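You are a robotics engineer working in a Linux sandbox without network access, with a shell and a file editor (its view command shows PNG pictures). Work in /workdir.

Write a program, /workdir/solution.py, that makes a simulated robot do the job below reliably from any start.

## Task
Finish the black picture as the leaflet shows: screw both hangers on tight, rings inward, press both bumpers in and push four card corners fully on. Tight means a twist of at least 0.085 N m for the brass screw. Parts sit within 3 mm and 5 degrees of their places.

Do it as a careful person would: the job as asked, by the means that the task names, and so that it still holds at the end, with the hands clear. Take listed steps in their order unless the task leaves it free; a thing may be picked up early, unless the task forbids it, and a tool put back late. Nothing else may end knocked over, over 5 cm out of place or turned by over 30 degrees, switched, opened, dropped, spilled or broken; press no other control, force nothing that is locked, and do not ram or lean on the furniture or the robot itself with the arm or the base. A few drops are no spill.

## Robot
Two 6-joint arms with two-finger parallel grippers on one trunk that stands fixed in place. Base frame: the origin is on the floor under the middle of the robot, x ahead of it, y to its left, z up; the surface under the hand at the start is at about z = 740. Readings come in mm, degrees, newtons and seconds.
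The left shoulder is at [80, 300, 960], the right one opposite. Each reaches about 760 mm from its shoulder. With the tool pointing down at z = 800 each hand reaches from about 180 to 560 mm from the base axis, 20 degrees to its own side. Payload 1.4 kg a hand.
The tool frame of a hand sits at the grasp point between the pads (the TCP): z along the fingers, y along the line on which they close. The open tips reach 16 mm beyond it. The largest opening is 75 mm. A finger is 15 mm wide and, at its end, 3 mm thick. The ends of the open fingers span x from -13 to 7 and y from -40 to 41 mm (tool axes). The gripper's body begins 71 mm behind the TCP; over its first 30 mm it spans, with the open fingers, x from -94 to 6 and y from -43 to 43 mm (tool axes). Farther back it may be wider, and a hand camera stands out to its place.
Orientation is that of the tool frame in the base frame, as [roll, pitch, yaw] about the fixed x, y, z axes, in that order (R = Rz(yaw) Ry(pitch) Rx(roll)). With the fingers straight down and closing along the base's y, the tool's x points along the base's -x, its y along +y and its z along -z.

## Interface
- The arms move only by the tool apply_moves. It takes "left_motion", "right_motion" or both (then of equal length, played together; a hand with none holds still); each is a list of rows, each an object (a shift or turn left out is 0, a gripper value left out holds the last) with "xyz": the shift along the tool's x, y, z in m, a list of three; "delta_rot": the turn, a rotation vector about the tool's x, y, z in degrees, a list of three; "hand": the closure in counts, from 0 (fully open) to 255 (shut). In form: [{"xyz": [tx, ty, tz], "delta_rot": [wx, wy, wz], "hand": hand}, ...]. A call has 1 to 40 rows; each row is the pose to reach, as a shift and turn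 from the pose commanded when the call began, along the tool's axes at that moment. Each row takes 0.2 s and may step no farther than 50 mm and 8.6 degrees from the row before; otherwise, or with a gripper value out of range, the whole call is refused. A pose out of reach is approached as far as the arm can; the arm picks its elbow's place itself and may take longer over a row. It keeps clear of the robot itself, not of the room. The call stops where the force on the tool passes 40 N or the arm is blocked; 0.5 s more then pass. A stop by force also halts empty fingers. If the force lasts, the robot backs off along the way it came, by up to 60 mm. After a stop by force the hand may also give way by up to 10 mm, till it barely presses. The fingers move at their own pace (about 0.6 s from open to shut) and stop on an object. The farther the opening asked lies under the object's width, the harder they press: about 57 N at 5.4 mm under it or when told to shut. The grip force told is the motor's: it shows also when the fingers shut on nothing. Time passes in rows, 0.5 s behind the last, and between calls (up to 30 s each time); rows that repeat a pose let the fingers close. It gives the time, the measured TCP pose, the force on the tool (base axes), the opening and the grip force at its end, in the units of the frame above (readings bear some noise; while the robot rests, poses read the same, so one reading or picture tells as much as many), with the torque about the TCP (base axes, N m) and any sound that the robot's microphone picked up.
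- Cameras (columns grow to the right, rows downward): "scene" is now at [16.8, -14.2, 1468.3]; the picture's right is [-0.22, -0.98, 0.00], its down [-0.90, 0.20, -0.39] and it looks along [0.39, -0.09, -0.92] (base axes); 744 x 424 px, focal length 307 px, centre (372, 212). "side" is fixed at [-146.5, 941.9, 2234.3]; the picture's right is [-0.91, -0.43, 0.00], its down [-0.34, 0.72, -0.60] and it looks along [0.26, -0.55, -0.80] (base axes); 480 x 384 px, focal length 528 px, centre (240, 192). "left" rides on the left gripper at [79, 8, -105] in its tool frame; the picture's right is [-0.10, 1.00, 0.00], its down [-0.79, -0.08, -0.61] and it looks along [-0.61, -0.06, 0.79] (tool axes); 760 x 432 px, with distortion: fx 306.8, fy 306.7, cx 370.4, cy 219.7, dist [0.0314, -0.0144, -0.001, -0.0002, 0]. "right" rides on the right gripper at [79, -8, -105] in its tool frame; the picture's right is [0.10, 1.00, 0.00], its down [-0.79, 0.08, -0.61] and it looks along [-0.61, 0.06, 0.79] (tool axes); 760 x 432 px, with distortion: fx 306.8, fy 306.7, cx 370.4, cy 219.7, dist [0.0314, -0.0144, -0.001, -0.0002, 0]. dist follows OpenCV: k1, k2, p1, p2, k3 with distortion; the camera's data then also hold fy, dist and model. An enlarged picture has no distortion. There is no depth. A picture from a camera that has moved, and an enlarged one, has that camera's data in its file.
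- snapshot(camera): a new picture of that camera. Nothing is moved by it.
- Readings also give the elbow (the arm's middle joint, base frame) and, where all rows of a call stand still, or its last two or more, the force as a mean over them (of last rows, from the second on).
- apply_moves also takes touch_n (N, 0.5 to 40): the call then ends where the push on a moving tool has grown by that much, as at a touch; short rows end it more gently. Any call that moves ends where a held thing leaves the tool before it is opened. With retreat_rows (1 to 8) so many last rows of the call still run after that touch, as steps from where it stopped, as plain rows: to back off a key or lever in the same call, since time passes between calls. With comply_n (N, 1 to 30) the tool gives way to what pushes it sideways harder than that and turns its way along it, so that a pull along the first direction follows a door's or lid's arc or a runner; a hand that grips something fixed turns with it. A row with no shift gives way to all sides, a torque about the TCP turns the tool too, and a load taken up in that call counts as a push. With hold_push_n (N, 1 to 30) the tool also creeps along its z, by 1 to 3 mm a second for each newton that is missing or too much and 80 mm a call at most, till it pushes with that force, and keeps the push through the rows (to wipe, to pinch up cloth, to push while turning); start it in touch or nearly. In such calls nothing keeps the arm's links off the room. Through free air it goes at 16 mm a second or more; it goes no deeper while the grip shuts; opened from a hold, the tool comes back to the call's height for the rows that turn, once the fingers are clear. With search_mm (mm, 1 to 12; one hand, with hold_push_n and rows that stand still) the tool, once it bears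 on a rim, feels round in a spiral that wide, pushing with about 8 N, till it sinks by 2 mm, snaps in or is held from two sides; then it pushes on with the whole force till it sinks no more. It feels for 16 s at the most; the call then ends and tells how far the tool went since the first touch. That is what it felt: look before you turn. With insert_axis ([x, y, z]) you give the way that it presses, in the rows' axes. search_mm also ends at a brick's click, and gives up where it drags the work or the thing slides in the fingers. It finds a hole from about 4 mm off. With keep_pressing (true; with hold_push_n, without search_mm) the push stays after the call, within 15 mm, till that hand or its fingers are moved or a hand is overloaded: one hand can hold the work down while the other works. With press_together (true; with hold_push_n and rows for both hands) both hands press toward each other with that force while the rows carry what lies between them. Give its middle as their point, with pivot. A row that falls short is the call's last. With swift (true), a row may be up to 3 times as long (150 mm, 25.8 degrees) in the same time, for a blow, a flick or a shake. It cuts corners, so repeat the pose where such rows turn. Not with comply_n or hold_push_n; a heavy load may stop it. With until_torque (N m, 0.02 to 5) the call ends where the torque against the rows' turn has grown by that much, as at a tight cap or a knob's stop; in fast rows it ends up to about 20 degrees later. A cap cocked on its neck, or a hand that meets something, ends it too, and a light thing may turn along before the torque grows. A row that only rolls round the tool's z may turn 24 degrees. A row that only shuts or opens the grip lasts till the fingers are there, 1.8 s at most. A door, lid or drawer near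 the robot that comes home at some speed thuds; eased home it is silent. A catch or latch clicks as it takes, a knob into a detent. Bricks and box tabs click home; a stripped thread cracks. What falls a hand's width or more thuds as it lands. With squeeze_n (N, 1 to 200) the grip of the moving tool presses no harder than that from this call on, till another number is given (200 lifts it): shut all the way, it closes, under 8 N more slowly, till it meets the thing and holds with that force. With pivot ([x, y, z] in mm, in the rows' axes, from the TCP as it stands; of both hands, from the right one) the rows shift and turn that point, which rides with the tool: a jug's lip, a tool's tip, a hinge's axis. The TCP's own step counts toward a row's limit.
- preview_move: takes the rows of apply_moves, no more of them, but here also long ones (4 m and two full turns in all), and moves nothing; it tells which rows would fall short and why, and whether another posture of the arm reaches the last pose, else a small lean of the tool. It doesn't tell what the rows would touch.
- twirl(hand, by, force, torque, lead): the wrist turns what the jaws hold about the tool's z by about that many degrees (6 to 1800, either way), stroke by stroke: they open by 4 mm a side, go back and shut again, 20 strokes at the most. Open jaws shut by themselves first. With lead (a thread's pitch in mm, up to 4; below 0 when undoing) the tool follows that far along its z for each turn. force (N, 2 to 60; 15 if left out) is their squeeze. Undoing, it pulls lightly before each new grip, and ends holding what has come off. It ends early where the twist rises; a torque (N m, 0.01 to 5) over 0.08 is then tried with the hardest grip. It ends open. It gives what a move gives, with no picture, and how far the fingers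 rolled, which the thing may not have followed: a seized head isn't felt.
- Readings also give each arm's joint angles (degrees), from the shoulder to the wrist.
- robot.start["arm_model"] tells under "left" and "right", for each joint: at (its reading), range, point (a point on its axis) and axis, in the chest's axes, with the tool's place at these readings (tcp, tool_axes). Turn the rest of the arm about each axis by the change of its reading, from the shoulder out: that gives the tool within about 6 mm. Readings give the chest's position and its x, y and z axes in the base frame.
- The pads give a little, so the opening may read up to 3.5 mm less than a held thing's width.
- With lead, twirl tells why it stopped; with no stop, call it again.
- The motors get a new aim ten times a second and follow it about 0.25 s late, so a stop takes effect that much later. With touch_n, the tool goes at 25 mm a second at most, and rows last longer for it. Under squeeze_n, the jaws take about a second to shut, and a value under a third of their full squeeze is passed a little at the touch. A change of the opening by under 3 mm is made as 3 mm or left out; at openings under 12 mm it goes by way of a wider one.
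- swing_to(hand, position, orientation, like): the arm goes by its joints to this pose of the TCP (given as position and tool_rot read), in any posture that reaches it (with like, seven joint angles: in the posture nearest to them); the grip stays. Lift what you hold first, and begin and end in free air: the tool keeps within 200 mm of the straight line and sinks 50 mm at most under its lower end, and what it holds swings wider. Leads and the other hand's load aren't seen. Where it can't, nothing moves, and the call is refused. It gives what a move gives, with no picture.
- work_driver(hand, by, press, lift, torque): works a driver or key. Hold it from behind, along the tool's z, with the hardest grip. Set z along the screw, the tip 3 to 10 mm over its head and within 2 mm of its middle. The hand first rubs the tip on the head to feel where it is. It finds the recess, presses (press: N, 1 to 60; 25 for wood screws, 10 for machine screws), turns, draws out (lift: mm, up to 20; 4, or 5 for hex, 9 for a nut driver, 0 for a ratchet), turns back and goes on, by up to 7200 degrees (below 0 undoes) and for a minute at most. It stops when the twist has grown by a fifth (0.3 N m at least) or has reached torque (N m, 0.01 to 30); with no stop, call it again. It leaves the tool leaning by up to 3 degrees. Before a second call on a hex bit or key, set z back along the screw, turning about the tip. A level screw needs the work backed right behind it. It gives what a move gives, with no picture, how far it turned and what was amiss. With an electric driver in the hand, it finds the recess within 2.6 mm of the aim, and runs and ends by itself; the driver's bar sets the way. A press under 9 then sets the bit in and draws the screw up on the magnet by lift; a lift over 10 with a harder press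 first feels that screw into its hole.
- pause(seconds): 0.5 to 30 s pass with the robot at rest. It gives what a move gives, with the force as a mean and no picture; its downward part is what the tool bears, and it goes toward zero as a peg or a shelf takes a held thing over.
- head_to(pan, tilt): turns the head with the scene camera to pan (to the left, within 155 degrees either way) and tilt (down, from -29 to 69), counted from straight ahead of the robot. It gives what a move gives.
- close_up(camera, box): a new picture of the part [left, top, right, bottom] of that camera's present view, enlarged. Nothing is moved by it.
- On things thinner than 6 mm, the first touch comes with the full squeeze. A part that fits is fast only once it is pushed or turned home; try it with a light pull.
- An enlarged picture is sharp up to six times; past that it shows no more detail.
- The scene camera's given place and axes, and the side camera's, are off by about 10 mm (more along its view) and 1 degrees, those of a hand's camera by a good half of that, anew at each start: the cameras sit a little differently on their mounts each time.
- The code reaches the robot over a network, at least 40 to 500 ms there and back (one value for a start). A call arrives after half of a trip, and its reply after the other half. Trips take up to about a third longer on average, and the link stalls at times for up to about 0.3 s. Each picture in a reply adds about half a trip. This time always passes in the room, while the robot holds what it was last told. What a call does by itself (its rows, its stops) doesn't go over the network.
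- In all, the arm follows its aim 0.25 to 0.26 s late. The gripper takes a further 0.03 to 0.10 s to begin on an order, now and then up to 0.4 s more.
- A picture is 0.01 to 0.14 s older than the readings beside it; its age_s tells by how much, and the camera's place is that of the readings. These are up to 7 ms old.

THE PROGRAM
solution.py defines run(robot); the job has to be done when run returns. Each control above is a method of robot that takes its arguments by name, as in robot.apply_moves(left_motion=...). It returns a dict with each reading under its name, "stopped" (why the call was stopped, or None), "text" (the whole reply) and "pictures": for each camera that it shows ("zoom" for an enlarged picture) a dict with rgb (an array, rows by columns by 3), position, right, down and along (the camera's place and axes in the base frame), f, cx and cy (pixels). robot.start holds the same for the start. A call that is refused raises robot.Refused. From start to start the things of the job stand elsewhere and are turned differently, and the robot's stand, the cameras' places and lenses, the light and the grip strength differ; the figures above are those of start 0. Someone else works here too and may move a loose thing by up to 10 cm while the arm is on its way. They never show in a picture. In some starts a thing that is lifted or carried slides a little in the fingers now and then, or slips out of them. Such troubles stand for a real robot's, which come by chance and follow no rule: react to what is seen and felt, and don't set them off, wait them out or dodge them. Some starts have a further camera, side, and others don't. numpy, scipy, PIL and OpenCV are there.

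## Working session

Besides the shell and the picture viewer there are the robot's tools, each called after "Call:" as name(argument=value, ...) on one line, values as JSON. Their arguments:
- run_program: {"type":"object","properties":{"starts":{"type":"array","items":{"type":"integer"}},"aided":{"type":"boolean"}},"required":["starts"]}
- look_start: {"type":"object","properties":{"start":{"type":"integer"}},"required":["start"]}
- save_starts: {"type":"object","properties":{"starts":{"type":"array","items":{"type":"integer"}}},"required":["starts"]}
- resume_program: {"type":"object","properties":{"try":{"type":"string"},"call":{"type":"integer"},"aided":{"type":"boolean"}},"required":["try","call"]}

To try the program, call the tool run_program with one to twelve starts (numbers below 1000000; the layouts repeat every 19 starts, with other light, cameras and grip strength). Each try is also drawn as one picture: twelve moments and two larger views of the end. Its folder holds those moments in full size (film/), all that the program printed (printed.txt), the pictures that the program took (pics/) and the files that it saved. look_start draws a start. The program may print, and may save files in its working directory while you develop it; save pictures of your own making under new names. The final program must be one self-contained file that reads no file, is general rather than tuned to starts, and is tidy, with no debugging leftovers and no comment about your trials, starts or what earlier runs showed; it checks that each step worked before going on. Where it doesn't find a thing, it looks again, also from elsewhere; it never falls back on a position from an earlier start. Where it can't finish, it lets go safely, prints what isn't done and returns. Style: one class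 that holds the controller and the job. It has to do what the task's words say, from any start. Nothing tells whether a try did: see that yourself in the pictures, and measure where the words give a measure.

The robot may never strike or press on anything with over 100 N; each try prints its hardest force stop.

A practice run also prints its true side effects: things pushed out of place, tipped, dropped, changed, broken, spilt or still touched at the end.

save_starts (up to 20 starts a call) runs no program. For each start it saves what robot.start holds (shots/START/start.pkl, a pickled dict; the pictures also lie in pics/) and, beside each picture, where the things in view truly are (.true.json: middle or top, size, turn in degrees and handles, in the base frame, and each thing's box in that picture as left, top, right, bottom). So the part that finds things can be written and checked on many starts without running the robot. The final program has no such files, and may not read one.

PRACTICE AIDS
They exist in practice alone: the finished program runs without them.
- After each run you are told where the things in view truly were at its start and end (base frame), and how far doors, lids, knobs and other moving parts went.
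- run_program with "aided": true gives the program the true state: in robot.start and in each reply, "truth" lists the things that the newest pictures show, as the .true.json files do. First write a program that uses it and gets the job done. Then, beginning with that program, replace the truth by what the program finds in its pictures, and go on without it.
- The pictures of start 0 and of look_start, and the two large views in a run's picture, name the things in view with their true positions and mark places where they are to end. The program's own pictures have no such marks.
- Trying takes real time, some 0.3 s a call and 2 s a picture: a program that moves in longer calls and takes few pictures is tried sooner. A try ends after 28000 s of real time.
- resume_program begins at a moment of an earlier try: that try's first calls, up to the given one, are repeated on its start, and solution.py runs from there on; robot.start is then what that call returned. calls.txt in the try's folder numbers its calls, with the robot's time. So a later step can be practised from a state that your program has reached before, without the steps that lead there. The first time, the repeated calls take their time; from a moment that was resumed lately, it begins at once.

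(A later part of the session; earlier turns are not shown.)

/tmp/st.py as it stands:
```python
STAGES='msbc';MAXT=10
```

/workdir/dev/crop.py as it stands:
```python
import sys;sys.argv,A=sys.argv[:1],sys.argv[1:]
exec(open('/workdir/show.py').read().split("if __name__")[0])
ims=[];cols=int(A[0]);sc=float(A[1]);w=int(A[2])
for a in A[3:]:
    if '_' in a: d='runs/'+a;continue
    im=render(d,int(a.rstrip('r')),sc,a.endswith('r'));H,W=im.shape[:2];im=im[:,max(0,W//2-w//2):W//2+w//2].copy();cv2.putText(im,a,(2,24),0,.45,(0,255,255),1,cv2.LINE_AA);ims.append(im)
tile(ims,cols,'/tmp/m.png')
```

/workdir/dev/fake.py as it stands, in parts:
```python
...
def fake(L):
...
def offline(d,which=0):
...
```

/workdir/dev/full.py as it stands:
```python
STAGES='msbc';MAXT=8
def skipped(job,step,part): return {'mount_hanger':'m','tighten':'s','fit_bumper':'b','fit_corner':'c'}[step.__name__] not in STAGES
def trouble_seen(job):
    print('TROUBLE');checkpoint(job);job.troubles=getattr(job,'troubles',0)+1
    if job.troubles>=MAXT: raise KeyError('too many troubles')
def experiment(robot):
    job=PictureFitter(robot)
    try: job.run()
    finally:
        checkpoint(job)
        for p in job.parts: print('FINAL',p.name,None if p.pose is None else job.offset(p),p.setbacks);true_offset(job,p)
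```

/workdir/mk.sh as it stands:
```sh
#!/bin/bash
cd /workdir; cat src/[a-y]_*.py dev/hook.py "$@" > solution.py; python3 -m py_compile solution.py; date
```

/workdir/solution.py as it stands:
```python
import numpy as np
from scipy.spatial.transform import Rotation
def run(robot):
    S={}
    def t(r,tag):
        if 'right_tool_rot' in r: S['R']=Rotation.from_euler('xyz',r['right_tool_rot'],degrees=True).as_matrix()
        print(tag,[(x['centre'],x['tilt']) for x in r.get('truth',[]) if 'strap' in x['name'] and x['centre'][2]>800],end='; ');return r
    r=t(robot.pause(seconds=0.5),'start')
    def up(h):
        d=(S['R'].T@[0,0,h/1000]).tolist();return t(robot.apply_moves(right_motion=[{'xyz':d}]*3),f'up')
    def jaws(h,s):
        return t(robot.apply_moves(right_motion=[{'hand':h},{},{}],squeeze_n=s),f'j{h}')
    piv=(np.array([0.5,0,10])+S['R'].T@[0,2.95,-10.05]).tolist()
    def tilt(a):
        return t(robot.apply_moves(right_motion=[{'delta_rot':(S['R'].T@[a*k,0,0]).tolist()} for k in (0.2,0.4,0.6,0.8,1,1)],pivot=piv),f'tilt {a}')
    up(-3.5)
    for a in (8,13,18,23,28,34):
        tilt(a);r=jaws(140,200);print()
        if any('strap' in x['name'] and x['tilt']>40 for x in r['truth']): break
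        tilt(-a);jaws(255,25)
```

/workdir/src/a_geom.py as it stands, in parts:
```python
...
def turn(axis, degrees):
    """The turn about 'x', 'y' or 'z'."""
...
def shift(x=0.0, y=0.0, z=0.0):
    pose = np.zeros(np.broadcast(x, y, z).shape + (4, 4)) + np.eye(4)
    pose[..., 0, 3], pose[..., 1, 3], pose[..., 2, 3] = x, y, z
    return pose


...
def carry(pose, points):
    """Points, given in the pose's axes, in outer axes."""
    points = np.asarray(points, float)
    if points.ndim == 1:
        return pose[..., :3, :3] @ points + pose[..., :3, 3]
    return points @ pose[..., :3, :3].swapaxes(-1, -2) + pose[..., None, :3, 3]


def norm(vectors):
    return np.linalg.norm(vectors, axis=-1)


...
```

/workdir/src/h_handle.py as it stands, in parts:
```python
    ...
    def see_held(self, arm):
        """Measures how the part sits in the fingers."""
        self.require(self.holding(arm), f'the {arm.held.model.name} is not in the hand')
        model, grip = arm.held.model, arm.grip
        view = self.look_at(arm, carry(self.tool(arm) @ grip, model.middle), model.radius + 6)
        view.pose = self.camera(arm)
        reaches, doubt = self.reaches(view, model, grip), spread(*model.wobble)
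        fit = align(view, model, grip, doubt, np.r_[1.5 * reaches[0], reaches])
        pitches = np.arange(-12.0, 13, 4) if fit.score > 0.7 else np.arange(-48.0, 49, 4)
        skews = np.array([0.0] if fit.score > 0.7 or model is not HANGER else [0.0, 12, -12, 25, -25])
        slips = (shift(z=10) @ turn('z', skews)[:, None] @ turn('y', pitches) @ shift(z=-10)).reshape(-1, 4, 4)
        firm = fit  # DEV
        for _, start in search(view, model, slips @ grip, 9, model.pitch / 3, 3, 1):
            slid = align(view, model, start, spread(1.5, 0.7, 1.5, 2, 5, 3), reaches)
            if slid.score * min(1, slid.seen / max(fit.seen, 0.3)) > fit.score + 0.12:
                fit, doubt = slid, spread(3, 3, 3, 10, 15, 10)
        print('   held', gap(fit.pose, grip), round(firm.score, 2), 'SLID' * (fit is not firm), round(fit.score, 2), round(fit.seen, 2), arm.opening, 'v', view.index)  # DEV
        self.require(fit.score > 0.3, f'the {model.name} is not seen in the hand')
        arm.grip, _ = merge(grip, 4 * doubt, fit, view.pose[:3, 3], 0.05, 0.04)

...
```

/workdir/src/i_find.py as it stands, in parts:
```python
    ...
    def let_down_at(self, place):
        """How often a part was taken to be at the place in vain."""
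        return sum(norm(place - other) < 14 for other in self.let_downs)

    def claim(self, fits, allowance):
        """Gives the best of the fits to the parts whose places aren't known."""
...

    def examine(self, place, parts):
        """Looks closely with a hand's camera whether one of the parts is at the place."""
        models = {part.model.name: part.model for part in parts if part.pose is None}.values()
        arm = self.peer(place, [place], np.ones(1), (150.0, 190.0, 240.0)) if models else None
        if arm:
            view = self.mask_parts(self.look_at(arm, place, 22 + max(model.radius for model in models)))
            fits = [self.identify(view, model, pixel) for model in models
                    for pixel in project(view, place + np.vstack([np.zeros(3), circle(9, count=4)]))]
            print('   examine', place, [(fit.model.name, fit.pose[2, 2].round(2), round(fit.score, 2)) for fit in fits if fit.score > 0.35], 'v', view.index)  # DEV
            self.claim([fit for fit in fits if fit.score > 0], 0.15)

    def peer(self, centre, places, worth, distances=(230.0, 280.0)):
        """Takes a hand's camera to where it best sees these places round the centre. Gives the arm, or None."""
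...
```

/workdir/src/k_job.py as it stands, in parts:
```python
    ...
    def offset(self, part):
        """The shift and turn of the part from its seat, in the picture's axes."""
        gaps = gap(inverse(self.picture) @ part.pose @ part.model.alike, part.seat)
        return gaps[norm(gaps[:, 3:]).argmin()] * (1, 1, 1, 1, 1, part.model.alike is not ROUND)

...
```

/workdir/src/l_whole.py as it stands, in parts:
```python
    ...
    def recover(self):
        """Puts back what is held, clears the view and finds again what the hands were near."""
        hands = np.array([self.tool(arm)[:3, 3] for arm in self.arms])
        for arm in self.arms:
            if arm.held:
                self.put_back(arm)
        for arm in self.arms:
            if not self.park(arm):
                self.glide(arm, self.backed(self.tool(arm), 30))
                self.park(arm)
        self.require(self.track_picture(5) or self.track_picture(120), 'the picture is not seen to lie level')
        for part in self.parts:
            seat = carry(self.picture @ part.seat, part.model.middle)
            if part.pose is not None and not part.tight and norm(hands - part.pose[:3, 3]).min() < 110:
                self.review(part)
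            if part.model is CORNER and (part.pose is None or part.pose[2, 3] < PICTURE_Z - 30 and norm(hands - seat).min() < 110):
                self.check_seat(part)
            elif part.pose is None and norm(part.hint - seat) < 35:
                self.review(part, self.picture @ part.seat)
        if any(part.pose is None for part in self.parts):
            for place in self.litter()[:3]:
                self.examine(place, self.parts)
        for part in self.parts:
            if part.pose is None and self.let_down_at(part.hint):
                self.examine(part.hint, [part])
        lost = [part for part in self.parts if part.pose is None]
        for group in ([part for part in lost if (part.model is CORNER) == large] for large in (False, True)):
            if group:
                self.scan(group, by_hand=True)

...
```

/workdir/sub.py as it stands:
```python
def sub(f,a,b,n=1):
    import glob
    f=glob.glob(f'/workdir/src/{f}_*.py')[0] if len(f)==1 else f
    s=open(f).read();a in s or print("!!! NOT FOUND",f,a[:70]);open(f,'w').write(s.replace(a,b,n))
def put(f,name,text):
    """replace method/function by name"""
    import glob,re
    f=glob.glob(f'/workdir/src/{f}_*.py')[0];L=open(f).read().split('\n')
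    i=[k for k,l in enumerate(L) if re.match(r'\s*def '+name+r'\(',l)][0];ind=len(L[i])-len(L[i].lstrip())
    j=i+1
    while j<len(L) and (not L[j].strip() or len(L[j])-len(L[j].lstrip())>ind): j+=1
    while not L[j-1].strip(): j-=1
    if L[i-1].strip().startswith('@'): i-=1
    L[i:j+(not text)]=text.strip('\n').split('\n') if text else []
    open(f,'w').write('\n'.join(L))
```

View /tmp/m.png

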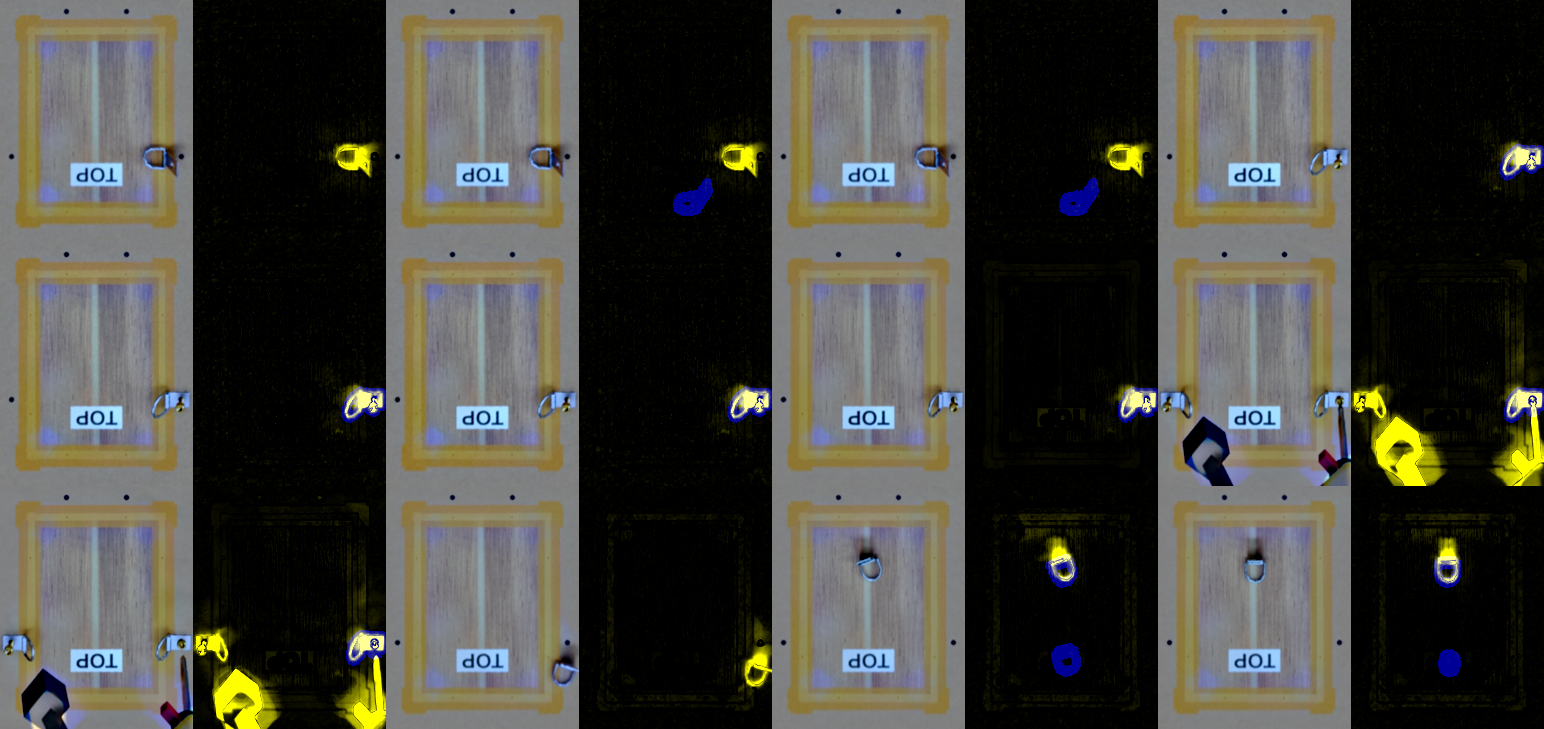

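```bash
cd /workdir; ./lg 045_start88 96 108 all | cut -c1-130; ./lg 045_start88 285 300 all | cut -c1-130; A=$(sed -n 96,99p runs/045_start88/out.txt | grep -o "v [0-9]*" | cut -c3-); B=$(sed -n 285,292p runs/045_start88/out.txt | grep -o "v [0-9]*" | cut -c3- | tail -n 2); python3 dev/crop.py 4 0.5 760 045_start87 69 70 76 77 84 045_start88 $A $B
```

```text
96:STEP mount_hanger right screw # 132 277.3
97:move right hanger right 21.6 15.0 0.44 # 132 277.3
first right hanger [26.1 -17.7 10.9 -8 -79.3 5.1] 0.33 v 67
right screw: the hanger is not where it was
track [0.2 0.2 0 0 0 -0.1] 0.9 0.94 tilt 0.43 v 68
spot hanger [240.2 -354.3 740.1] 1.0 0.67 v 69
spot hanger [240.3 -354.4 740] 1.0 0.67 v 69
spot hanger [240.3 -354.4 740] 1.0 0.63 v 69
106:STEP mount_hanger right screw # 137 293.6
107:move right hanger left 21.6 40.0 0.08 # 137 293.6
first right hanger [-1.4 0.6 0.4 0.2 0 -0.3] 0.51 v 70
285:STEP fit_bumper left bumper # 366 718.8
286:move left bumper right 15 140.0 0.55 relay # 366 718.8
first left bumper [-0.4 -3 3.2 0.1 0.7 -0.3] 0.86 v 157
see left bumper [-1 0.6 -0.4 0.1 0 2.2] 0.75 1.0 v 158
see left bumper [-1.7 1.4 0.3 0.1 0 -0.7] 0.73 1.0 v 159
pinch 0.79 1 w 14.6 [1.9 0 -0.7 0.1 -0.3 0.1]
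held [-2 2.4 0 -0.4 11.6 1] 0.14 SLID 0.3 0.77 14.6 v 160
left bumper: the bumper is not seen in the hand
track [0 0 0 0 0 0] 0.91 0.88 tilt 0.42 v 161
spot bumper [420.3 -518.6 755.6] -1.0 0.88 v 162
spot bumper [420.3 -518.7 755.5] -1.0 0.88 v 162
298:STEP fit_bumper left bumper # 383 750.2
299:move left bumper right 15 140.0 0.47 relay # 383 750.2
first left bumper [1.8 -1.7 1.4 -0.3 -0.1 1] 0.67 v 163
```

View /tmp/m.png

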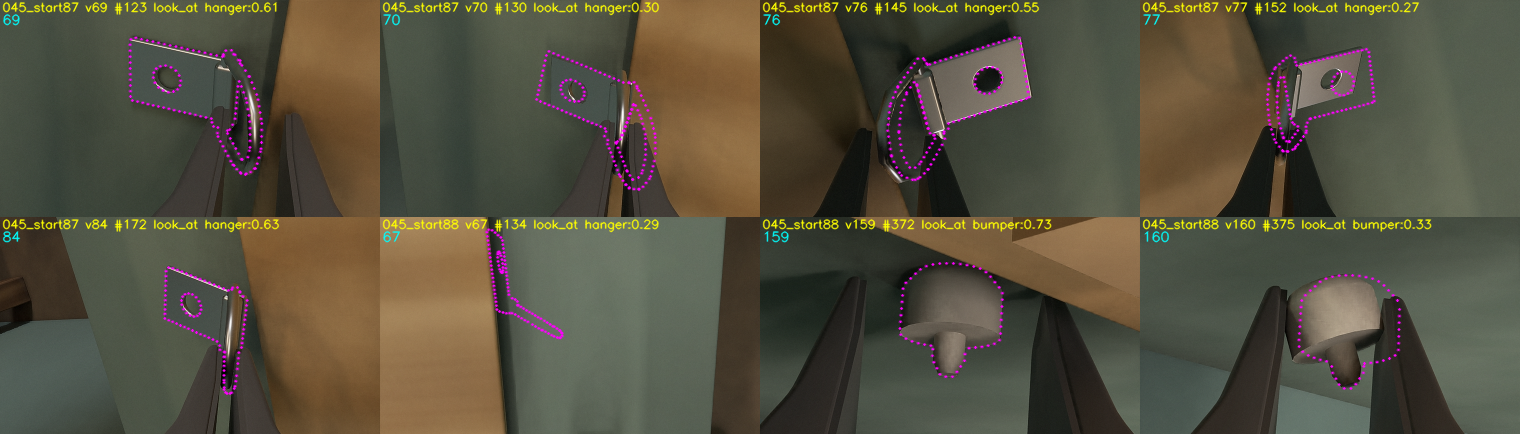

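```bash
cd /workdir; cat > /tmp/e.py <<'E'
exec(open('/workdir/sub.py').read())
sub('h',"""        skews = np.array([0.0] if fit.score > 0.7 or model is not HANGER else [0.0, 12, -12, 25, -25])
        slips = (shift(z=10) @ turn('z', skews)[:, None] @ turn('y', pitches) @ shift(z=-10)).reshape(-1, 4, 4)
""","""        skews = np.array([0.0, 12, -12, 24, -24][:5 if fit.score < 0.7 and model is HANGER else 1])
        leans = np.array([0.0, 19, -19][:3 if fit.score < 0.4 and model is not CORNER else 1])
        slips = turn('x', leans)[:, None, None] @ turn('z', skews)[:, None] @ turn('y', pitches)
        slips = shift(z=10) @ slips.reshape(-1, 4, 4) @ shift(z=-10)
""")
sub('i',"def examine(self, place, parts):","def examine(self, place, parts, allowance):")
sub('i',"self.claim([fit for fit in fits if fit.score > 0], 0.15)","self.claim([fit for fit in fits if fit.score > 0], allowance)")
sub('l',"self.examine(place, self.parts)","self.examine(place, self.parts, 0.17 + 0.1 * min(self.let_down_at(place), 1))")
sub('l',"self.examine(part.hint, [part])","self.examine(part.hint, [part], 0.15)")
E
python3 /tmp/e.py; ./mk.sh dev/full.py /tmp/st.py; python3 -c "import ast;ast.parse(open('solution.py').read())"; cat > /tmp/t.py <<'E'
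exec(open('dev/fake.py').read())
job,get=offline('045_start87',73);v=get(62);arm=[a for a in job.arms if a.name==v.info['arm']][0]
job.travel=lambda *a:True;job.park=lambda a:True
p=carry(job.picture,(32,65,7));print(job.peer(p,[p],np.ones(1),(150.,190.,240.)).name)
job.peer=lambda *a:arm;job.look_at=lambda *a:v;t=time.time();job.examine(p,job.parts,0.27);print(job.offset(job.parts[0]),time.time()-t)
for c,i in ((130,70),(152,77)):
    job,get=offline('045_start87',c);v=get(i);job.look_at=lambda *a:v;t=time.time();job.see_held(job.arms[0]);print(time.time()-t)
E
python3 /tmp/t.py
```

```text
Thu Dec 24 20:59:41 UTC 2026
right
   examine [430.07 -10.26 831.  ] [('hanger', np.float64(0.5), np.float64(0.48)), ('hanger', np.float64(0.5), np.float64(0.54)), ('hanger', np.float64(0.51), np.float64(0.52)), ('hanger', np.float64(0.47), np.float64(0.56)), ('hanger', np.float64(0.5), np.float64(0.48))] v 1062
[-0.33 -8.48 13.33 61.89 -0.73 -1.52] 2.6652677059173584
   held [ -3.5    8.03   5.53 -18.53  -7.74   0.81] 0.21 SLID 0.54 0.85 3.1 v 1070
0.7675862312316895
   held [-2.62 -5.7   4.36 17.78  5.85 23.33] 0.2 SLID 0.67 0.92 3.1 v 1077
0.8067717552185059
```

Call:
run_program(starts=[90,91,92,94], aided=true)

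```text
start 90: the program ran to its end; ended at 1121 s after 691 calls; force stops 0; side effects: none; picture: runs/049_start90/film.png
truly, at the start (base frame, mm): corner protector middle [359.0, 337.0, 754.0], turned -177.0 degrees; corner protector middle [364.0, 237.0, 754.0], turned -177.0 degrees; corner protector middle [480.0, 243.0, 754.0], turned -177.0 degrees; corner protector middle [475.0, 343.0, 754.0], turned -177.0 degrees; strap hanger middle [323.0, -346.0, 762.0], turned -15.0 degrees; strap hanger middle [377.0, -356.0, 762.0], turned -176.0 degrees; brass screw middle [465.0, -250.0, 759.0], turned -142.0 degrees; wall bumper middle [480.0, -346.0, 759.0], turned -104.0 degrees; brass screw middle [492.0, -298.0, 759.0], turned 115.0 degrees; wall bumper middle [433.0, -258.0, 759.0], turned -103.0 degrees; black picture frame middle [450.0, -16.0, 813.0], turned -90.0 degrees; corner board middle [420.0, 290.0, 745.0], turned -87.0 degrees; picture cradle middle [450.0, -16.0, 777.0], turned -90.0 degrees; electric cross screwdriver middle [539.0, -376.0, 910.0], turned -91.0 degrees; way bar (green end pushed in: it drives in; red: o middle [534.0, -376.0, 859.0], slid to 5.0 (shut -5.0, open 5.0); hanger board middle [455.0, -346.0, 748.0], turned -91.0 degrees
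truly, at the end (base frame, mm): corner protector middle [350.0, 60.0, 813.0], turned 0.0 degrees; corner protector middle [350.0, -92.0, 813.0], turned 0.0 degrees; corner protector middle [552.0, -93.0, 813.0], turned -178.0 degrees; corner protector middle [551.0, 60.0, 813.0], turned -90.0 degrees; strap hanger middle [485.0, -92.0, 835.0], turned 91.0 degrees; strap hanger middle [486.0, 59.0, 835.0], turned -85.0 degrees; brass screw middle [485.0, 69.0, 821.0], turned -113.0 degrees; wall bumper middle [340.0, 14.0, 826.0], turned 156.0 degrees; brass screw middle [485.0, -101.0, 821.0], turned -59.0 degrees; wall bumper middle [340.0, -46.0, 826.0], turned -156.0 degrees; electric cross screwdriver middle [540.0, -378.0, 910.0], turned -90.0 degrees; hanger board middle [455.0, -346.0, 748.0], turned -91.0 degrees; corner board middle [420.0, 290.0, 745.0], turned -87.0 degrees; way bar (green end pushed in: it drives in; red: o middle [534.0, -378.0, 860.0], slid to 5.0 (shut -5.0, open 5.0)
truly, parts that move: way bar (green end pushed in: it drives in; red: o slides from -5 (shut) to 5 (open) mm: 5 at the start, 5 to 5 on the way, 5 at the end; electric cross screwdriver shaft turns from 0 (shut) to 360 (open) degrees: -0 at the start, -4506.2 to -0 on the way, -4506.2 at the end

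start 91: the program ran to its end; ended at 1204 s after 753 calls; force stops 0; side effects: none; picture: runs/049_start91/film.png
truly, at the start (base frame, mm): corner protector middle [433.0, 243.0, 754.0], turned -176.0 degrees; corner protector middle [440.0, 143.0, 754.0], turned -176.0 degrees; corner protector middle [556.0, 151.0, 754.0], turned -176.0 degrees; corner protector middle [549.0, 251.0, 754.0], turned -176.0 degrees; strap hanger middle [345.0, -409.0, 751.0], turned -126.0 degrees; strap hanger middle [344.0, -470.0, 751.0], turned 161.0 degrees; brass screw middle [603.0, -324.0, 759.0], turned 179.0 degrees; wall bumper middle [543.0, -377.0, 759.0], turned -121.0 degrees; brass screw middle [609.0, -382.0, 759.0], turned 0.0 degrees; wall bumper middle [435.0, -520.0, 759.0], turned 11.0 degrees; corner board middle [494.0, 197.0, 745.0], turned -86.0 degrees; electric cross screwdriver middle [580.0, -460.0, 910.0], turned -90.0 degrees; way bar (green end pushed in: it drives in; red: o middle [575.0, -460.0, 859.0], slid to 5.0 (shut -5.0, open 5.0); hanger board middle [495.0, -431.0, 748.0], turned -90.0 degrees; electric cross screwdriver shaft middle [580.0, -461.0, 806.0], turned to -0.0 degrees (shut 0.0, open 360.0); tool block middle [580.0, -461.0, 786.0], turned -90.0 degrees
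truly, at the end (base frame, mm): corner protector middle [379.0, -39.0, 813.0], turned 0.0 degrees; corner protector middle [378.0, -191.0, 813.0], turned 0.0 degrees; corner protector middle [580.0, -40.0, 813.0], turned 180.0 degrees; corner protector middle [580.0, -192.0, 813.0], turned 90.0 degrees; strap hanger middle [514.0, -192.0, 835.0], turned 90.0 degrees; strap hanger middle [515.0, -41.0, 835.0], turned -90.0 degrees; brass screw middle [515.0, -31.0, 821.0], turned -147.0 degrees; wall bumper middle [369.0, -145.0, 826.0], turned -151.0 degrees; brass screw middle [514.0, -201.0, 821.0], turned 127.0 degrees; wall bumper middle [369.0, -85.0, 826.0], turned 121.0 degrees; hanger board middle [495.0, -431.0, 748.0], turned -90.0 degrees
truly, parts that move: way bar (green end pushed in: it drives in; red: o slides from -5 (shut) to 5 (open) mm: 5 at the start, 5 to 5 on the way, 5 at the end; electric cross screwdriver shaft turns from 0 (shut) to 360 (open) degrees: -0 at the start, -4511.7 to -0 on the way, -4511.7 at the end

start 92: the program ran to its end; ended at 1102 s after 703 calls; force stops 0; side effects: none; picture: runs/049_start92/film.png
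truly, at the start (base frame, mm): corner protector middle [317.0, 339.0, 754.0], turned -178.0 degrees; corner protector middle [321.0, 239.0, 754.0], turned -178.0 degrees; corner protector middle [437.0, 244.0, 754.0], turned -178.0 degrees; corner protector middle [433.0, 344.0, 754.0], turned -178.0 degrees; strap hanger middle [336.0, -332.0, 762.0], turned -147.0 degrees; strap hanger middle [239.0, -348.0, 751.0], turned -80.0 degrees; brass screw middle [276.0, -263.0, 759.0], turned -114.0 degrees; wall bumper middle [273.0, -300.0, 759.0], turned 82.0 degrees; brass screw middle [281.0, -332.0, 759.0], turned 164.0 degrees; wall bumper middle [340.0, -197.0, 748.0], turned -4.0 degrees; black picture frame middle [400.0, -16.0, 813.0], turned -90.0 degrees; corner board middle [377.0, 291.0, 745.0], turned -88.0 degrees; electric cross screwdriver middle [480.0, -360.0, 910.0], turned -90.0 degrees; way bar (green end pushed in: it drives in; red: o middle [475.0, -360.0, 859.0], slid to 5.0 (shut -5.0, open 5.0); picture cradle middle [400.0, -16.0, 777.0], turned -90.0 degrees; hanger board middle [395.0, -331.0, 748.0], turned -90.0 degrees
truly, at the end (base frame, mm): corner protector middle [300.0, 61.0, 813.0], turned -91.0 degrees; corner protector middle [299.0, -91.0, 813.0], turned 89.0 degrees; corner protector middle [500.0, -93.0, 813.0], turned 179.0 degrees; corner protector middle [502.0, 59.0, 813.0], turned 180.0 degrees; strap hanger middle [437.0, 59.0, 835.0], turned -92.0 degrees; strap hanger middle [434.0, -92.0, 835.0], turned 90.0 degrees; wall bumper middle [291.0, 15.0, 826.0], turned 82.0 degrees; brass screw middle [434.0, -102.0, 821.0], turned -82.0 degrees; wall bumper middle [290.0, -45.0, 826.0], turned 55.0 degrees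; electric cross screwdriver middle [481.0, -363.0, 910.0], turned -90.0 degrees; way bar (green end pushed in: it drives in; red: o middle [475.0, -362.0, 860.0], slid to 5.0 (shut -5.0, open 5.0); hanger board middle [395.0, -331.0, 748.0], turned -90.0 degrees; corner board middle [377.0, 291.0, 745.0], turned -88.0 degrees; electric cross screwdriver shaft middle [479.0, -361.0, 806.0], turned to -4438.1 degrees (shut 0.0, open 360.0); tool block middle [479.0, -361.0, 786.0], turned -90.0 degrees
truly, parts that move: way bar (green end pushed in: it drives in; red: o slides from -5 (shut) to 5 (open) mm: 5 at the start, 5 to 5 on the way, 5 at the end; electric cross screwdriver shaft turns from 0 (shut) to 360 (open) degrees: -0 at the start, -4438.1 to -0 on the way, -4438.1 at the end

start 94: the program ran to its end; ended at 1524 s after 822 calls; force stops 0; side effects: none; picture: runs/049_start94/film.png
truly, at the start (base frame, mm): corner protector middle [287.0, 284.0, 754.0], turned 180.0 degrees; corner protector middle [286.0, 184.0, 754.0], turned 180.0 degrees; corner protector middle [402.0, 183.0, 754.0], turned 180.0 degrees; corner protector middle [403.0, 283.0, 754.0], turned 180.0 degrees; strap hanger middle [298.0, -334.0, 762.0], turned 71.0 degrees; strap hanger middle [200.0, -422.0, 751.0], turned 135.0 degrees; brass screw middle [293.0, -262.0, 748.0], turned -116.0 degrees; wall bumper middle [216.0, -364.0, 759.0], turned -85.0 degrees; brass screw middle [371.0, -352.0, 759.0], turned 44.0 degrees; wall bumper middle [204.0, -306.0, 747.0], turned -90.0 degrees; black picture frame middle [350.0, -66.0, 813.0], turned -90.0 degrees; corner board middle [344.0, 233.0, 745.0], turned -90.0 degrees; picture cradle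 middle [350.0, -66.0, 777.0], turned -90.0 degrees; electric cross screwdriver middle [430.0, -410.0, 910.0], turned -90.0 degrees; way bar (green end pushed in: it drives in; red: o middle [425.0, -410.0, 859.0], slid to 5.0 (shut -5.0, open 5.0); hanger board middle [345.0, -381.0, 748.0], turned -90.0 degrees
truly, at the end (base frame, mm): corner protector middle [451.0, -142.0, 813.0], turned 90.0 degrees; corner protector middle [250.0, -142.0, 813.0], turned 0.0 degrees; corner protector middle [250.0, 10.0, 813.0], turned -90.0 degrees; corner protector middle [452.0, 9.0, 813.0], turned 180.0 degrees; strap hanger middle [386.0, 9.0, 835.0], turned -91.0 degrees; strap hanger middle [386.0, -142.0, 835.0], turned 88.0 degrees; wall bumper middle [241.0, -36.0, 826.0], turned -146.0 degrees; brass screw middle [386.0, -151.0, 821.0], turned 179.0 degrees; wall bumper middle [189.0, -306.0, 748.0], turned -13.0 degrees; hanger board middle [345.0, -381.0, 748.0], turned -90.0 degrees; way bar (green end pushed in: it drives in; red: o middle [425.0, -412.0, 859.0], slid to 5.0 (shut -5.0, open 5.0); electric cross screwdriver shaft middle [430.0, -411.0, 806.0], turned to -4438.4 degrees (shut 0.0, open 360.0); tool block middle [430.0, -411.0, 786.0], turned -90.0 degrees; electric cross screwdriver middle [429.0, -413.0, 910.0], turned -90.0 degrees; black picture frame middle [351.0, -66.0, 813.0], turned -90.0 degrees; picture cradle middle [350.0, -67.0, 777.0], turned -90.0 degrees
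truly, parts that move: way bar (green end pushed in: it drives in; red: o slides from -5 (shut) to 5 (open) mm: 5 at the start, 5 to 5 on the way, 5 at the end; electric cross screwdriver shaft turns from 0 (shut) to 360 (open) degrees: -0 at the start, -4438.5 to 0.1 on the way, -4438.4 at the end
EXC
```

```bash
cd /workdir; cat > ov <<'E'
#!/bin/bash
for d in runs/$1_*; do echo "--- $d"; grep -nE "^[a-z ]+: |finished|^wall|Error|Not done|Nothing" $d/out.txt | cut -c1-120; grep -A1 "^FINAL" $d/out.txt | paste - - | awk '{gsub(/ +/," ");print}' | python3 -c "
import sys,re,numpy as np
for l in sys.stdin:
    v=[np.array(x.split(),float) for x in re.findall(r'\[([^\]]*)\]',l)]
    y=re.findall(r'yaw (\S+)',l)
    if len(v)<1 or np.linalg.norm(v[-1][:3])>2 or np.linalg.norm(v[0][:3])>2 or np.linalg.norm(v[0][3:])>2.5 or (y and ('hanger' in l or 'corner' in l) and abs((float(y[0])+45)%90-45)>2.5): print('  ',l.strip())
"; done
E
chmod +x ov; ./ov 049; cat src/j_driver.py
```

```text
--- runs/049_start90
93:right screw: the hanger is not seen in the hand
339:upper right corner: the corner does not go on
426:The picture is finished.
448:wall 2223.066135406494 cpu 86.836792634 views 252
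   FINAL left hanger [-0.61 0.32 0. 0.34 -0. 4.33] 0	 TRUE [ 1. 1. -0.3] yaw -85.0 tilt 0
   FINAL left screw [ 0. 0. -9.45 0. 0. 0. ] 0	 TRUE [ 0. 1. -10.] yaw -113.0 tilt 0
   FINAL right screw [ 0. 0. -9.45 0. 0. 0. ] 1	 TRUE [ 0. 1. -10.] yaw -59.0 tilt 0
--- runs/049_start91
318:upper left corner: there is no free way
333:upper left corner: there is no free way
348:upper left corner: there is no free way
471:The picture is finished.
493:wall 2328.141019821167 cpu 90.709877354 views 277
   FINAL left screw [-0. 0. -9.45 0. 0. -0. ] 0	 TRUE [ 1. 0. -10.] yaw -147.0 tilt 0
   FINAL right screw [-0. 0. -9.45 0. 0. -0. ] 0	 TRUE [ 0. 0. -10.] yaw 127.0 tilt 0
--- runs/049_start92
431:The picture is finished.
453:wall 2187.281477212906 cpu 99.067012374 views 257
   FINAL left hanger [ 0.44 0.55 0. 0.07 0.08 -1.42] 0	 TRUE [ 2. 1. -0.3] yaw -92.0 tilt 0
   FINAL left screw [ 0. 0. -9.45 0. 0. -0. ] 0	 TRUE [ 1. 0. -10.] yaw 172.0 tilt 0
   FINAL right screw [ 0. -0. -9.45 0. 0. -0. ] 0	 TRUE [ -1. 0. -10.] yaw -82.0 tilt 0
   FINAL left bumper [ 0. 0. 0. 0. 0. -0.] 0	 TRUE [1. 2. 0.2] yaw 82.0 tilt 0
   FINAL right bumper [ 0. -0. 0. 0. 0. -0.] 0	 TRUE [0. 2. 0.2] yaw 55.0 tilt 0
   FINAL lower left corner [-0.74 0.15 -0. -0.05 0.11 -0.03] 0	 TRUE [0.75 2.25 0. ] yaw -91.0 tilt 0
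--- runs/049_start94
132:right screw: the hanger does not come to lie as needed
316:right bumper: the bumper is not where it was
325:right bumper: the bumper is not where it was
333:right bumper: the bumper is not where it was
342:right bumper: the bumper is not where it was
350:right bumper: the bumper is not where it was
356:right bumper: the bumper is not where it was
405:upper right corner: the corner does not go on
500:right bumper: the bumper is not where it was
510:right bumper: the bumper is not where it was
551:    raise RuntimeError(trouble)
552:RuntimeError: the bumper is not where it was
558:    try: experiment(spy)
561:    try: job.run()
570:    if job.troubles>=MAXT: raise KeyError('too many troubles')
572:KeyError: 'too many troubles'
573:wall 2850.4638090133667 cpu 216.336704927 views 334
   FINAL right hanger [-0.67 -0.51 0. 0.01 -0.06 -2.73] 0	 TRUE [ 0. -1. -0.3] yaw 88.0 tilt 0
   FINAL left screw [-0. -0. -9.45 0. 0. 0. ] 0	 TRUE [ 0. -170. -10.] yaw 179.0 tilt 0
   FINAL right screw [-0. -0. -9.45 0. 0. 0. ] 1	 TRUE [ 0. 0. -10.] yaw 179.0 tilt 0
   FINAL right bumper None 7	 TRUE [ 0. 60. 0.2] yaw -146.0 tilt 0
    # ------------------------------------------------------------ the driver

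    def driver_hold(self):
        """The arm, hold and tool pose with which the driver gets from its block to both screws."""
        driver, choices = self.driver, []
        heads = np.array([self.picture @ shift(*hole, z) for hole in SCREW_HOLES for z in (0, 15)])
        for arm in self.arms:
            at_work = self.hold_ease(arm, driver, heads, DRIVER.holds, ROUND)[0].min(0)
            for hold, ease in zip(DRIVER.holds, at_work):
                for tool in driver.pose @ DRIVER.alike @ inverse(hold.grip) if ease > 0 else ():
                    way = np.array([tool, tool @ shift(z=-55), shift(z=85) @ tool])
                    at_block = self.ease(arm, way, FULL_OPENING, ('driver',)).min()
                    choices.append((min(ease, at_block) + 0.1 * (ease + at_block), arm, hold, tool))
        self.require(choices and max(choice[0] for choice in choices) > 0, 'no hold gets the driver to the screws')
        return max(choices, key=lambda choice: choice[0])

    def take_driver(self):
        """Draws the driver out of its block. Gives the arm that holds it."""
        if self.driver.pose is None and not self.find_driver(self.look()):
            self.driver.pose = None
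            self.require(False, 'the driver is not found')
        driver = self.driver
        _, arm, hold, tool = self.driver_hold()
        self.approach(arm, tool @ shift(z=np.array([-90.0, -75, -60, -52])), FULL_OPENING)
        doubt, seen = spread(6, 6, 3, 1, 1, 5), driver.pose
        for distance in (45, 0):
            view = self.look(arm)
            fit = align(view, DRIVER, seen, spread(5, 5, 3, 0.7, 0.7, 4), (10, 6, 3, 2))
            print('   driver', gap(fit.pose, seen), round(fit.score, 2), 'v', view.index, hold.pitch)  # DEV
            if fit.score < 0.5:
                self.lose(driver)
            seen, doubt = merge(seen, doubt, fit, view.pose[:3, 3])
            tool = self.tool_for(DRIVER, seen, hold.grip, tool)
            self.glide(arm, tool @ shift(z=-distance))
        self.settle(arm, tool, (0, 0, 0), 0.8, (1, 1, 1))
        self.set_jaws(arm, 0)
        self.send(arm, np.array([arm.aim] * 2))
        arm.held, arm.hold, arm.grip = driver, hold, inverse(self.tool(arm)) @ seen
        self.require(self.holding(arm), 'the fingers missed the driver')
        arm.weight = 3.0
        del self.boxes['driver']
        for height in (10, 40, 85):
            self.push(arm, shift(z=height) @ tool, arm.grip[:3, 3], (0, 0, 0))
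        return arm

    def stow_driver(self, arm):
        """Puts the driver back into the hole in its block."""
        home = self.driver.pose
        self.approach(arm, shift(z=np.array([102.0, 94, 86])) @ home @ inverse(arm.grip))
        self.find_tip(arm, BLOCK_HOLE, home)
        tip = arm.grip[:3, 3]
        for tool in shift(*np.vstack([np.zeros(3), circle(6, count=6)]).T) @ home @ inverse(arm.grip):
            self.glide(arm, shift(z=76) @ tool, shift(z=71) @ tool)
            self.settle(arm, shift(z=70) @ tool, tip, 1.2)
            self.glide(arm, shift(z=52) @ tool, stride=4, learn=0)
            where(self, arm, tool, tip, 'stow')  # DEV
            if carry(self.tool(arm), tip)[2] < home[2, 3] + 58:
                break
        else:
            self.glide(arm, shift(z=80) @ tool)
            self.require(False, "the hole in the driver's block is not found")
        self.glide(arm, shift(z=25) @ tool, shift(z=-1) @ tool, stride=10, learn=0)
        where(self, arm, tool, tip, 'stow')  # DEV
        arm.held, arm.weight = None, 0.0
        self.push(arm, self.tool(arm), tip, (0, 0, 0))
        self.set_jaws(arm, FULL_OPENING)
        self.glide(arm, self.tool(arm) @ shift(z=-55), stride=16)
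        self.set_box('driver', home, *DRIVER.room)

    def find_tip(self, arm, model, pose):
        """Corrects the driver's grip by where two cameras see its tip, against the round thing that it hangs over.

        Gives the cameras that stay on watch.
        """
        point, high = carry(pose, model.loops[0][0].mean(0)), self.tool(arm)
        doubt, sights, lookouts = spread(6, 6, 4), [], {}
        for looker in [None] + [self.other(arm)] * 3:
            if looker and not (len(sights) < 2 and self.glide(arm, high) and self.watch(looker, high @ arm.grip, point, sights)):
                break
            lookout = Record(looker=looker, model=model, pose=pose, point=point, tool=self.tool(arm),
                             view=self.look_at(looker, point + (0, 0, 16), 32))
            self.glide(arm, shift(z=0.6 * (point - (high @ arm.grip)[:3, 3])[2]) @ high)
            before, doubt = doubt, self.check_tip(arm, [lookout], doubt, 14, 1)
            if doubt is not before:
                sights.append(unit(point - lookout.view.pose[:3, 3]))
                lookouts[looker is None] = lookout
        return list(lookouts.values())

    def check_tip(self, arm, lookouts, doubt, reach=4, lengthwise=10):
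        """Turns the driver's grip till the tip is where the lookouts see it. Gives the doubt left about its place."""
        for lookout in lookouts:
            model, point, tool = lookout.model, lookout.point, self.tool(arm)
            view = self.look_at(lookout.looker, point + (0, 0, 16), 32)
            fit = self.refit(view, model, lookout.pose, 10, spread(3, 3, 3, 0.7, 0.7, 1))
            bits = shift(*carry(fit.pose @ inverse(lookout.pose), point) - point) @ np.array([lookout.tool, tool]) @ arm.grip
            area, error = find_moved([lookout.view, view], [[carry(bit, piece) for piece in BIT.pieces] for bit in bits],
                                     [carry(fit.pose, piece) for piece in model.pieces], carry(bits[1], (0, 0, 12)), reach)
            sight = unit(point - view.pose[:3, 3])
            level = unit(np.cross(sight, (0, 0, 1)))
            across = np.array([level / 0.25, np.cross(sight, level) / lengthwise])
            print('   tip', across @ error * (0.25, lengthwise), 'sight', sight, round(area), round(float(fit.score), 2), 'v', view.index)  # DEV
            VIEWS[view.index]['fits'].append(('bit', inverse(view.pose) @ shift(*error) @ bits[1], area))  # DEV
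            if area > 25 and fit.score * fit.seen > 0.42:
                doubt = inverse(inverse(doubt) + across.T @ across)
                step, lever = doubt @ across.T @ across @ error, tool[:3, :3] @ arm.grip[:3, 3]
                arm.grip = inverse(tool) @ stepped(tool @ arm.grip, np.r_[step, np.degrees(np.cross(lever, step)) / (lever @ lever)])
        return doubt

    def watch(self, arm, bit, point, sights):
        """Takes the hand's camera to where it sees the point under the bit, across the earlier lines of sight."""
        self.set_box('bit', bit, (-30, -30, 0), (30, 30, 230))
        joints, cameras = self.viewpoints(arm, point, (230.0, 280.0, 330.0, 400.0), 22, ('bit',))
        lines = np.linspace(point, cameras[:, :3, 3], 12, axis=1)
        centres, radii = self.spheres(self.other(arm), self.other(arm).joints)
        clear = (norm(lines[:, :, None] - centres) - radii).min((1, 2), initial=99) > 12
        ways = point - cameras[:, :3, 3]
        merit = (-norm(ways) / 500 - self.effort(arm, joints) / 400 + 0.3 * self.random.random(len(ways))
                 - 2 * ((unit(ways) @ np.reshape(sights or [(0, 0, 1)], (-1, 3)).T)**2).max(1))
        arrived = any(self.travel(arm, goal, FULL_OPENING) for goal in joints[clear][np.argsort(-merit[clear])[:3]])
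        del self.boxes['bit']
        return arrived

    def set_bit(self, arm, screw):
        """Sets the bit into the screw's recess under a light push."""
        screw.pose = self.picture @ shift(*screw.seat[:2, 3], (inverse(self.picture) @ screw.pose)[2, 3])
        hold = Record(grip=arm.grip, opening=arm.opening, worth=1)
        bit = self.hold_ease(arm, self.driver, [screw.pose @ shift(z=16)], [hold], ROUND)[1][0, 0] @ arm.grip
        for _ in range(2):
            self.approach(arm, shift(z=np.array([40.0, 32, 24])) @ bit @ inverse(arm.grip))
            lookouts, trim = self.find_tip(arm, SCREW_HEAD, screw.pose), np.zeros(2)
            self.require(lookouts, 'the screw and the bit are not seen')
            for rehearsals in [(1, 1 / 2), (1 / 2,), (1 / 2,)]:
                for height, learn in [(5, learn) for learn in rehearsals] + [(-5.5, 0)]:
                    self.swoop(arm, shift(*trim) @ bit @ inverse(arm.grip), arm.grip[:3, 3], height, learn)
                    if learn < 1:
                        self.check_tip(arm, lookouts, spread(0.7, 0.7, 0.2))
                    miss = (self.tool(arm) @ arm.grip - bit)[:3, 3]
                    print('   over' if learn else 'set', miss, 'trim', trim, '#', self.robot.n); learn < 1 and truth(self, 'shaft')  # DEV
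                if norm(miss[:2]) < 1.5:
                    return
                trim = np.clip(trim - 0.4 * miss[:2], -2, 2)
        self.require(False, 'the bit does not find the recess')

    def drive(self, arm, screw):
        """Presses the driver into the screw, which starts it, till its clutch clicks."""
        self.set_bit(arm, screw)
        self.park(self.other(arm))
        tool, tip, force, sunk = self.tool(arm), arm.grip[:3, 3], 5, np.zeros(3)
        for _ in range(30):
            self.push(arm, shift(z=sunk[2] - 1) @ tool, tip, (0, 0, -force), hold=6)
            before, sunk = sunk, carry(self.tool(arm), tip) - carry(tool, tip)
            screw.tight = 'click' in self.reply['text']
            if _ < 2 or screw.tight or _ % 6 == 5: where(self, arm, tool, tip, force); truth(self, 'shaft', *['brass'] * screw.tight)  # DEV
            if screw.tight or not self.holding(arm) or norm(sunk[:2]) > 6 or sunk[2] < -SCREW_TRAVEL - 6:
                break
            force = min(force + 2 * (force < 10 or before[2] - sunk[2] < 0.5), 17)
        screw.pose = self.picture @ screw.seat @ shift(z=-SCREW_TRAVEL) if screw.tight else screw.pose
        self.require(self.holding(arm), 'the driver has left the hand')
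        self.withdraw(arm, shift(*sunk * (0.5, 0.5, 1)) @ tool)
        truth(self, 'brass', 'hanger')  # DEV
        self.require(screw.tight, 'the driver did not click')

    def withdraw(self, arm, tool):
        """Takes the twist off the bit and lifts it out of the screw, seeing to it that the picture stays down."""
        tip = arm.grip[:3, 3]
        for untwist in (2, 5, 0, 8, -3, 12):
            slack = stepped(tool @ shift(*tip), (0, 0, 0, 0, 0, untwist)) @ shift(*-tip)
            self.push(arm, slack, tip, (0, 0, -0.5), hold=2)
            where(self, arm, tool, tip, f'untwist {untwist}'); truth(self, 'shaft')  # DEV
            for height in (12, 19, 26):
                self.push(arm, shift(z=height) @ slack, tip, (0, 0, 0), 4)
                where(self, arm, tool, tip, f'up {height}'); truth(self, 'shaft')  # DEV
                if not self.track_picture(5):
                    break
            else:
                return
        self.require(False, 'the bit sticks in the screw')
```

```bash
cd /workdir; grep -nE "STEP (tighten|mount)|OFFSET.*hanger|TRUTH strap|square|review.*hanger|untwist" runs/049_start90/out.txt | cut -c1-150; for r in 049_start91 049_start92 049_start94 045_start85 045_start88; do echo $r; grep -hE "OFFSET.*hanger|FINAL.*hanger" runs/$r/out.txt | python3 -c "
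import sys,re
print([(l.split()[0][0]+l.split()[1][0],re.findall(r'\[([^\]]*)\]',l)[0].split()[5]) for l in sys.stdin])"; done
```

```text
24:STEP mount_hanger left screw # 44 100.8
47:   OFFSET left hanger [ 0.35 -0.35  0.01  0.21  0.03 -0.25]      TRUE [ 0.   1.  -0.3] yaw -90.0 tilt 0
57:   OFFSET left hanger [ 0.17 -0.29 -0.    0.16 -0.01 -0.26]      TRUE [ 0.   1.  -0.3] yaw -90.0 tilt 0
85:   OFFSET left hanger [ 0.17 -0.42  0.    0.23  0.01  2.84]      TRUE [ 1.   0.  -0.3] yaw -85.0 tilt 0
86:STEP mount_hanger right screw # 113 187.0
99:STEP mount_hanger right screw # 131 219.4
120:   OFFSET right hanger [ 0.06 -1.63 -0.02 -0.06  0.02  0.7 ]      TRUE [ 0.  -1.  -0.3] yaw 91.0 tilt 0
130:   OFFSET right hanger [ 0.24 -0.32 -0.02 -0.19  0.07  0.19]      TRUE [ 0.  -1.  -0.3] yaw 91.0 tilt 0
152:   OFFSET right hanger [-0.43 -0.45 -0.01 -0.22  0.11  0.68]      TRUE [ 0.  -1.  -0.3] yaw 91.0 tilt 0
153:STEP tighten left screw # 195 300.7
178:   untwist 2 err [ 0.12 -2.21 -0.53 -0.8  -0.2   1.94] F [7.5 5.2 0.4] w 41.8 # 233
183:   untwist 5 err [-0.63 -2.17 -1.03 -0.44 -0.04  4.46] F [ 0.8  0.3 -1.1] w 41.8 # 236
194:      TRUTH strap hanger [ 35. -76.  11.] 91.0 0  
195:      TRUTH strap hanger [35. 76. 11.] -84.0 0  
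198:STEP tighten right screw # 242 385.2
221:   untwist 2 err [-1.31 -2.75 -1.25 -0.51  0.1   1.81] F [-2.2 -0.2 -3.7] w 41.8 # 271
232:      TRUTH strap hanger [ 34.32 -75.41  11.  ] 90.0 0  
233:      TRUTH strap hanger [35.69 75.63 11.  ] -86.0 0  
343:   review right hanger [-0.13 -0.43  0.   -0.13 -0.02  0.08] 0.7 0.78 v 196
415:   review left hanger [-0.78  0.74 -0.    0.11 -0.01  1.48] 0.71 0.78 v 246
417:   review right hanger [ 0.04 -0.15  0.   -0.11 -0.02  0.45] 0.69 0.78 v 247
049_start91
[('Ol', '-0.12'), ('Ol', '0.21'), ('Ol', '7.66'), ('Ol', '7.55'), ('Ol', '-1.16'), ('Ol', '0.22'), ('Or', '0.2'), ('Or', '0.11'), ('Or', '0.21'), ('Fl', '-0.85'), ('Fr', '-0.46')]
049_start92
[('Ol', '-0.1'), ('Ol', '-0.72'), ('Ol', '-1.21'), ('Or', '-0.17'), ('Or', '0.22'), ('Or', '1.24'), ('Fl', '-1.42'), ('Fr', '0.3')]
049_start94
[('Ol', '-0.33'), ('Ol', '-0.67'), ('Ol', '-0.32'), ('Ol', '-0.7'), ('Or', '0.7'), ('Or', '1.84'), ('Or', '-2.35'), ('Fl', '-1.1'), ('Fr', '-2.73')]
045_start85
[('Ol', '0.61'), ('Ol', '0.57'), ('Ol', '-0.75'), ('Or', '0.01'), ('Or', '2.14'), ('Or', '1.88'), ('Or', '1.28'), ('Fl', '0.15'), ('Fr', '1.63')]
045_start88
[('Ol', '-1.16'), ('Ol', '-0.31'), ('Ol', '-0.88'), ('Or', '-0.28'), ('Or', '0.37'), ('Or', '0.22'), ('Or', '0.29'), ('Fl', '-1.2'), ('Fr', '-0.4')]
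```

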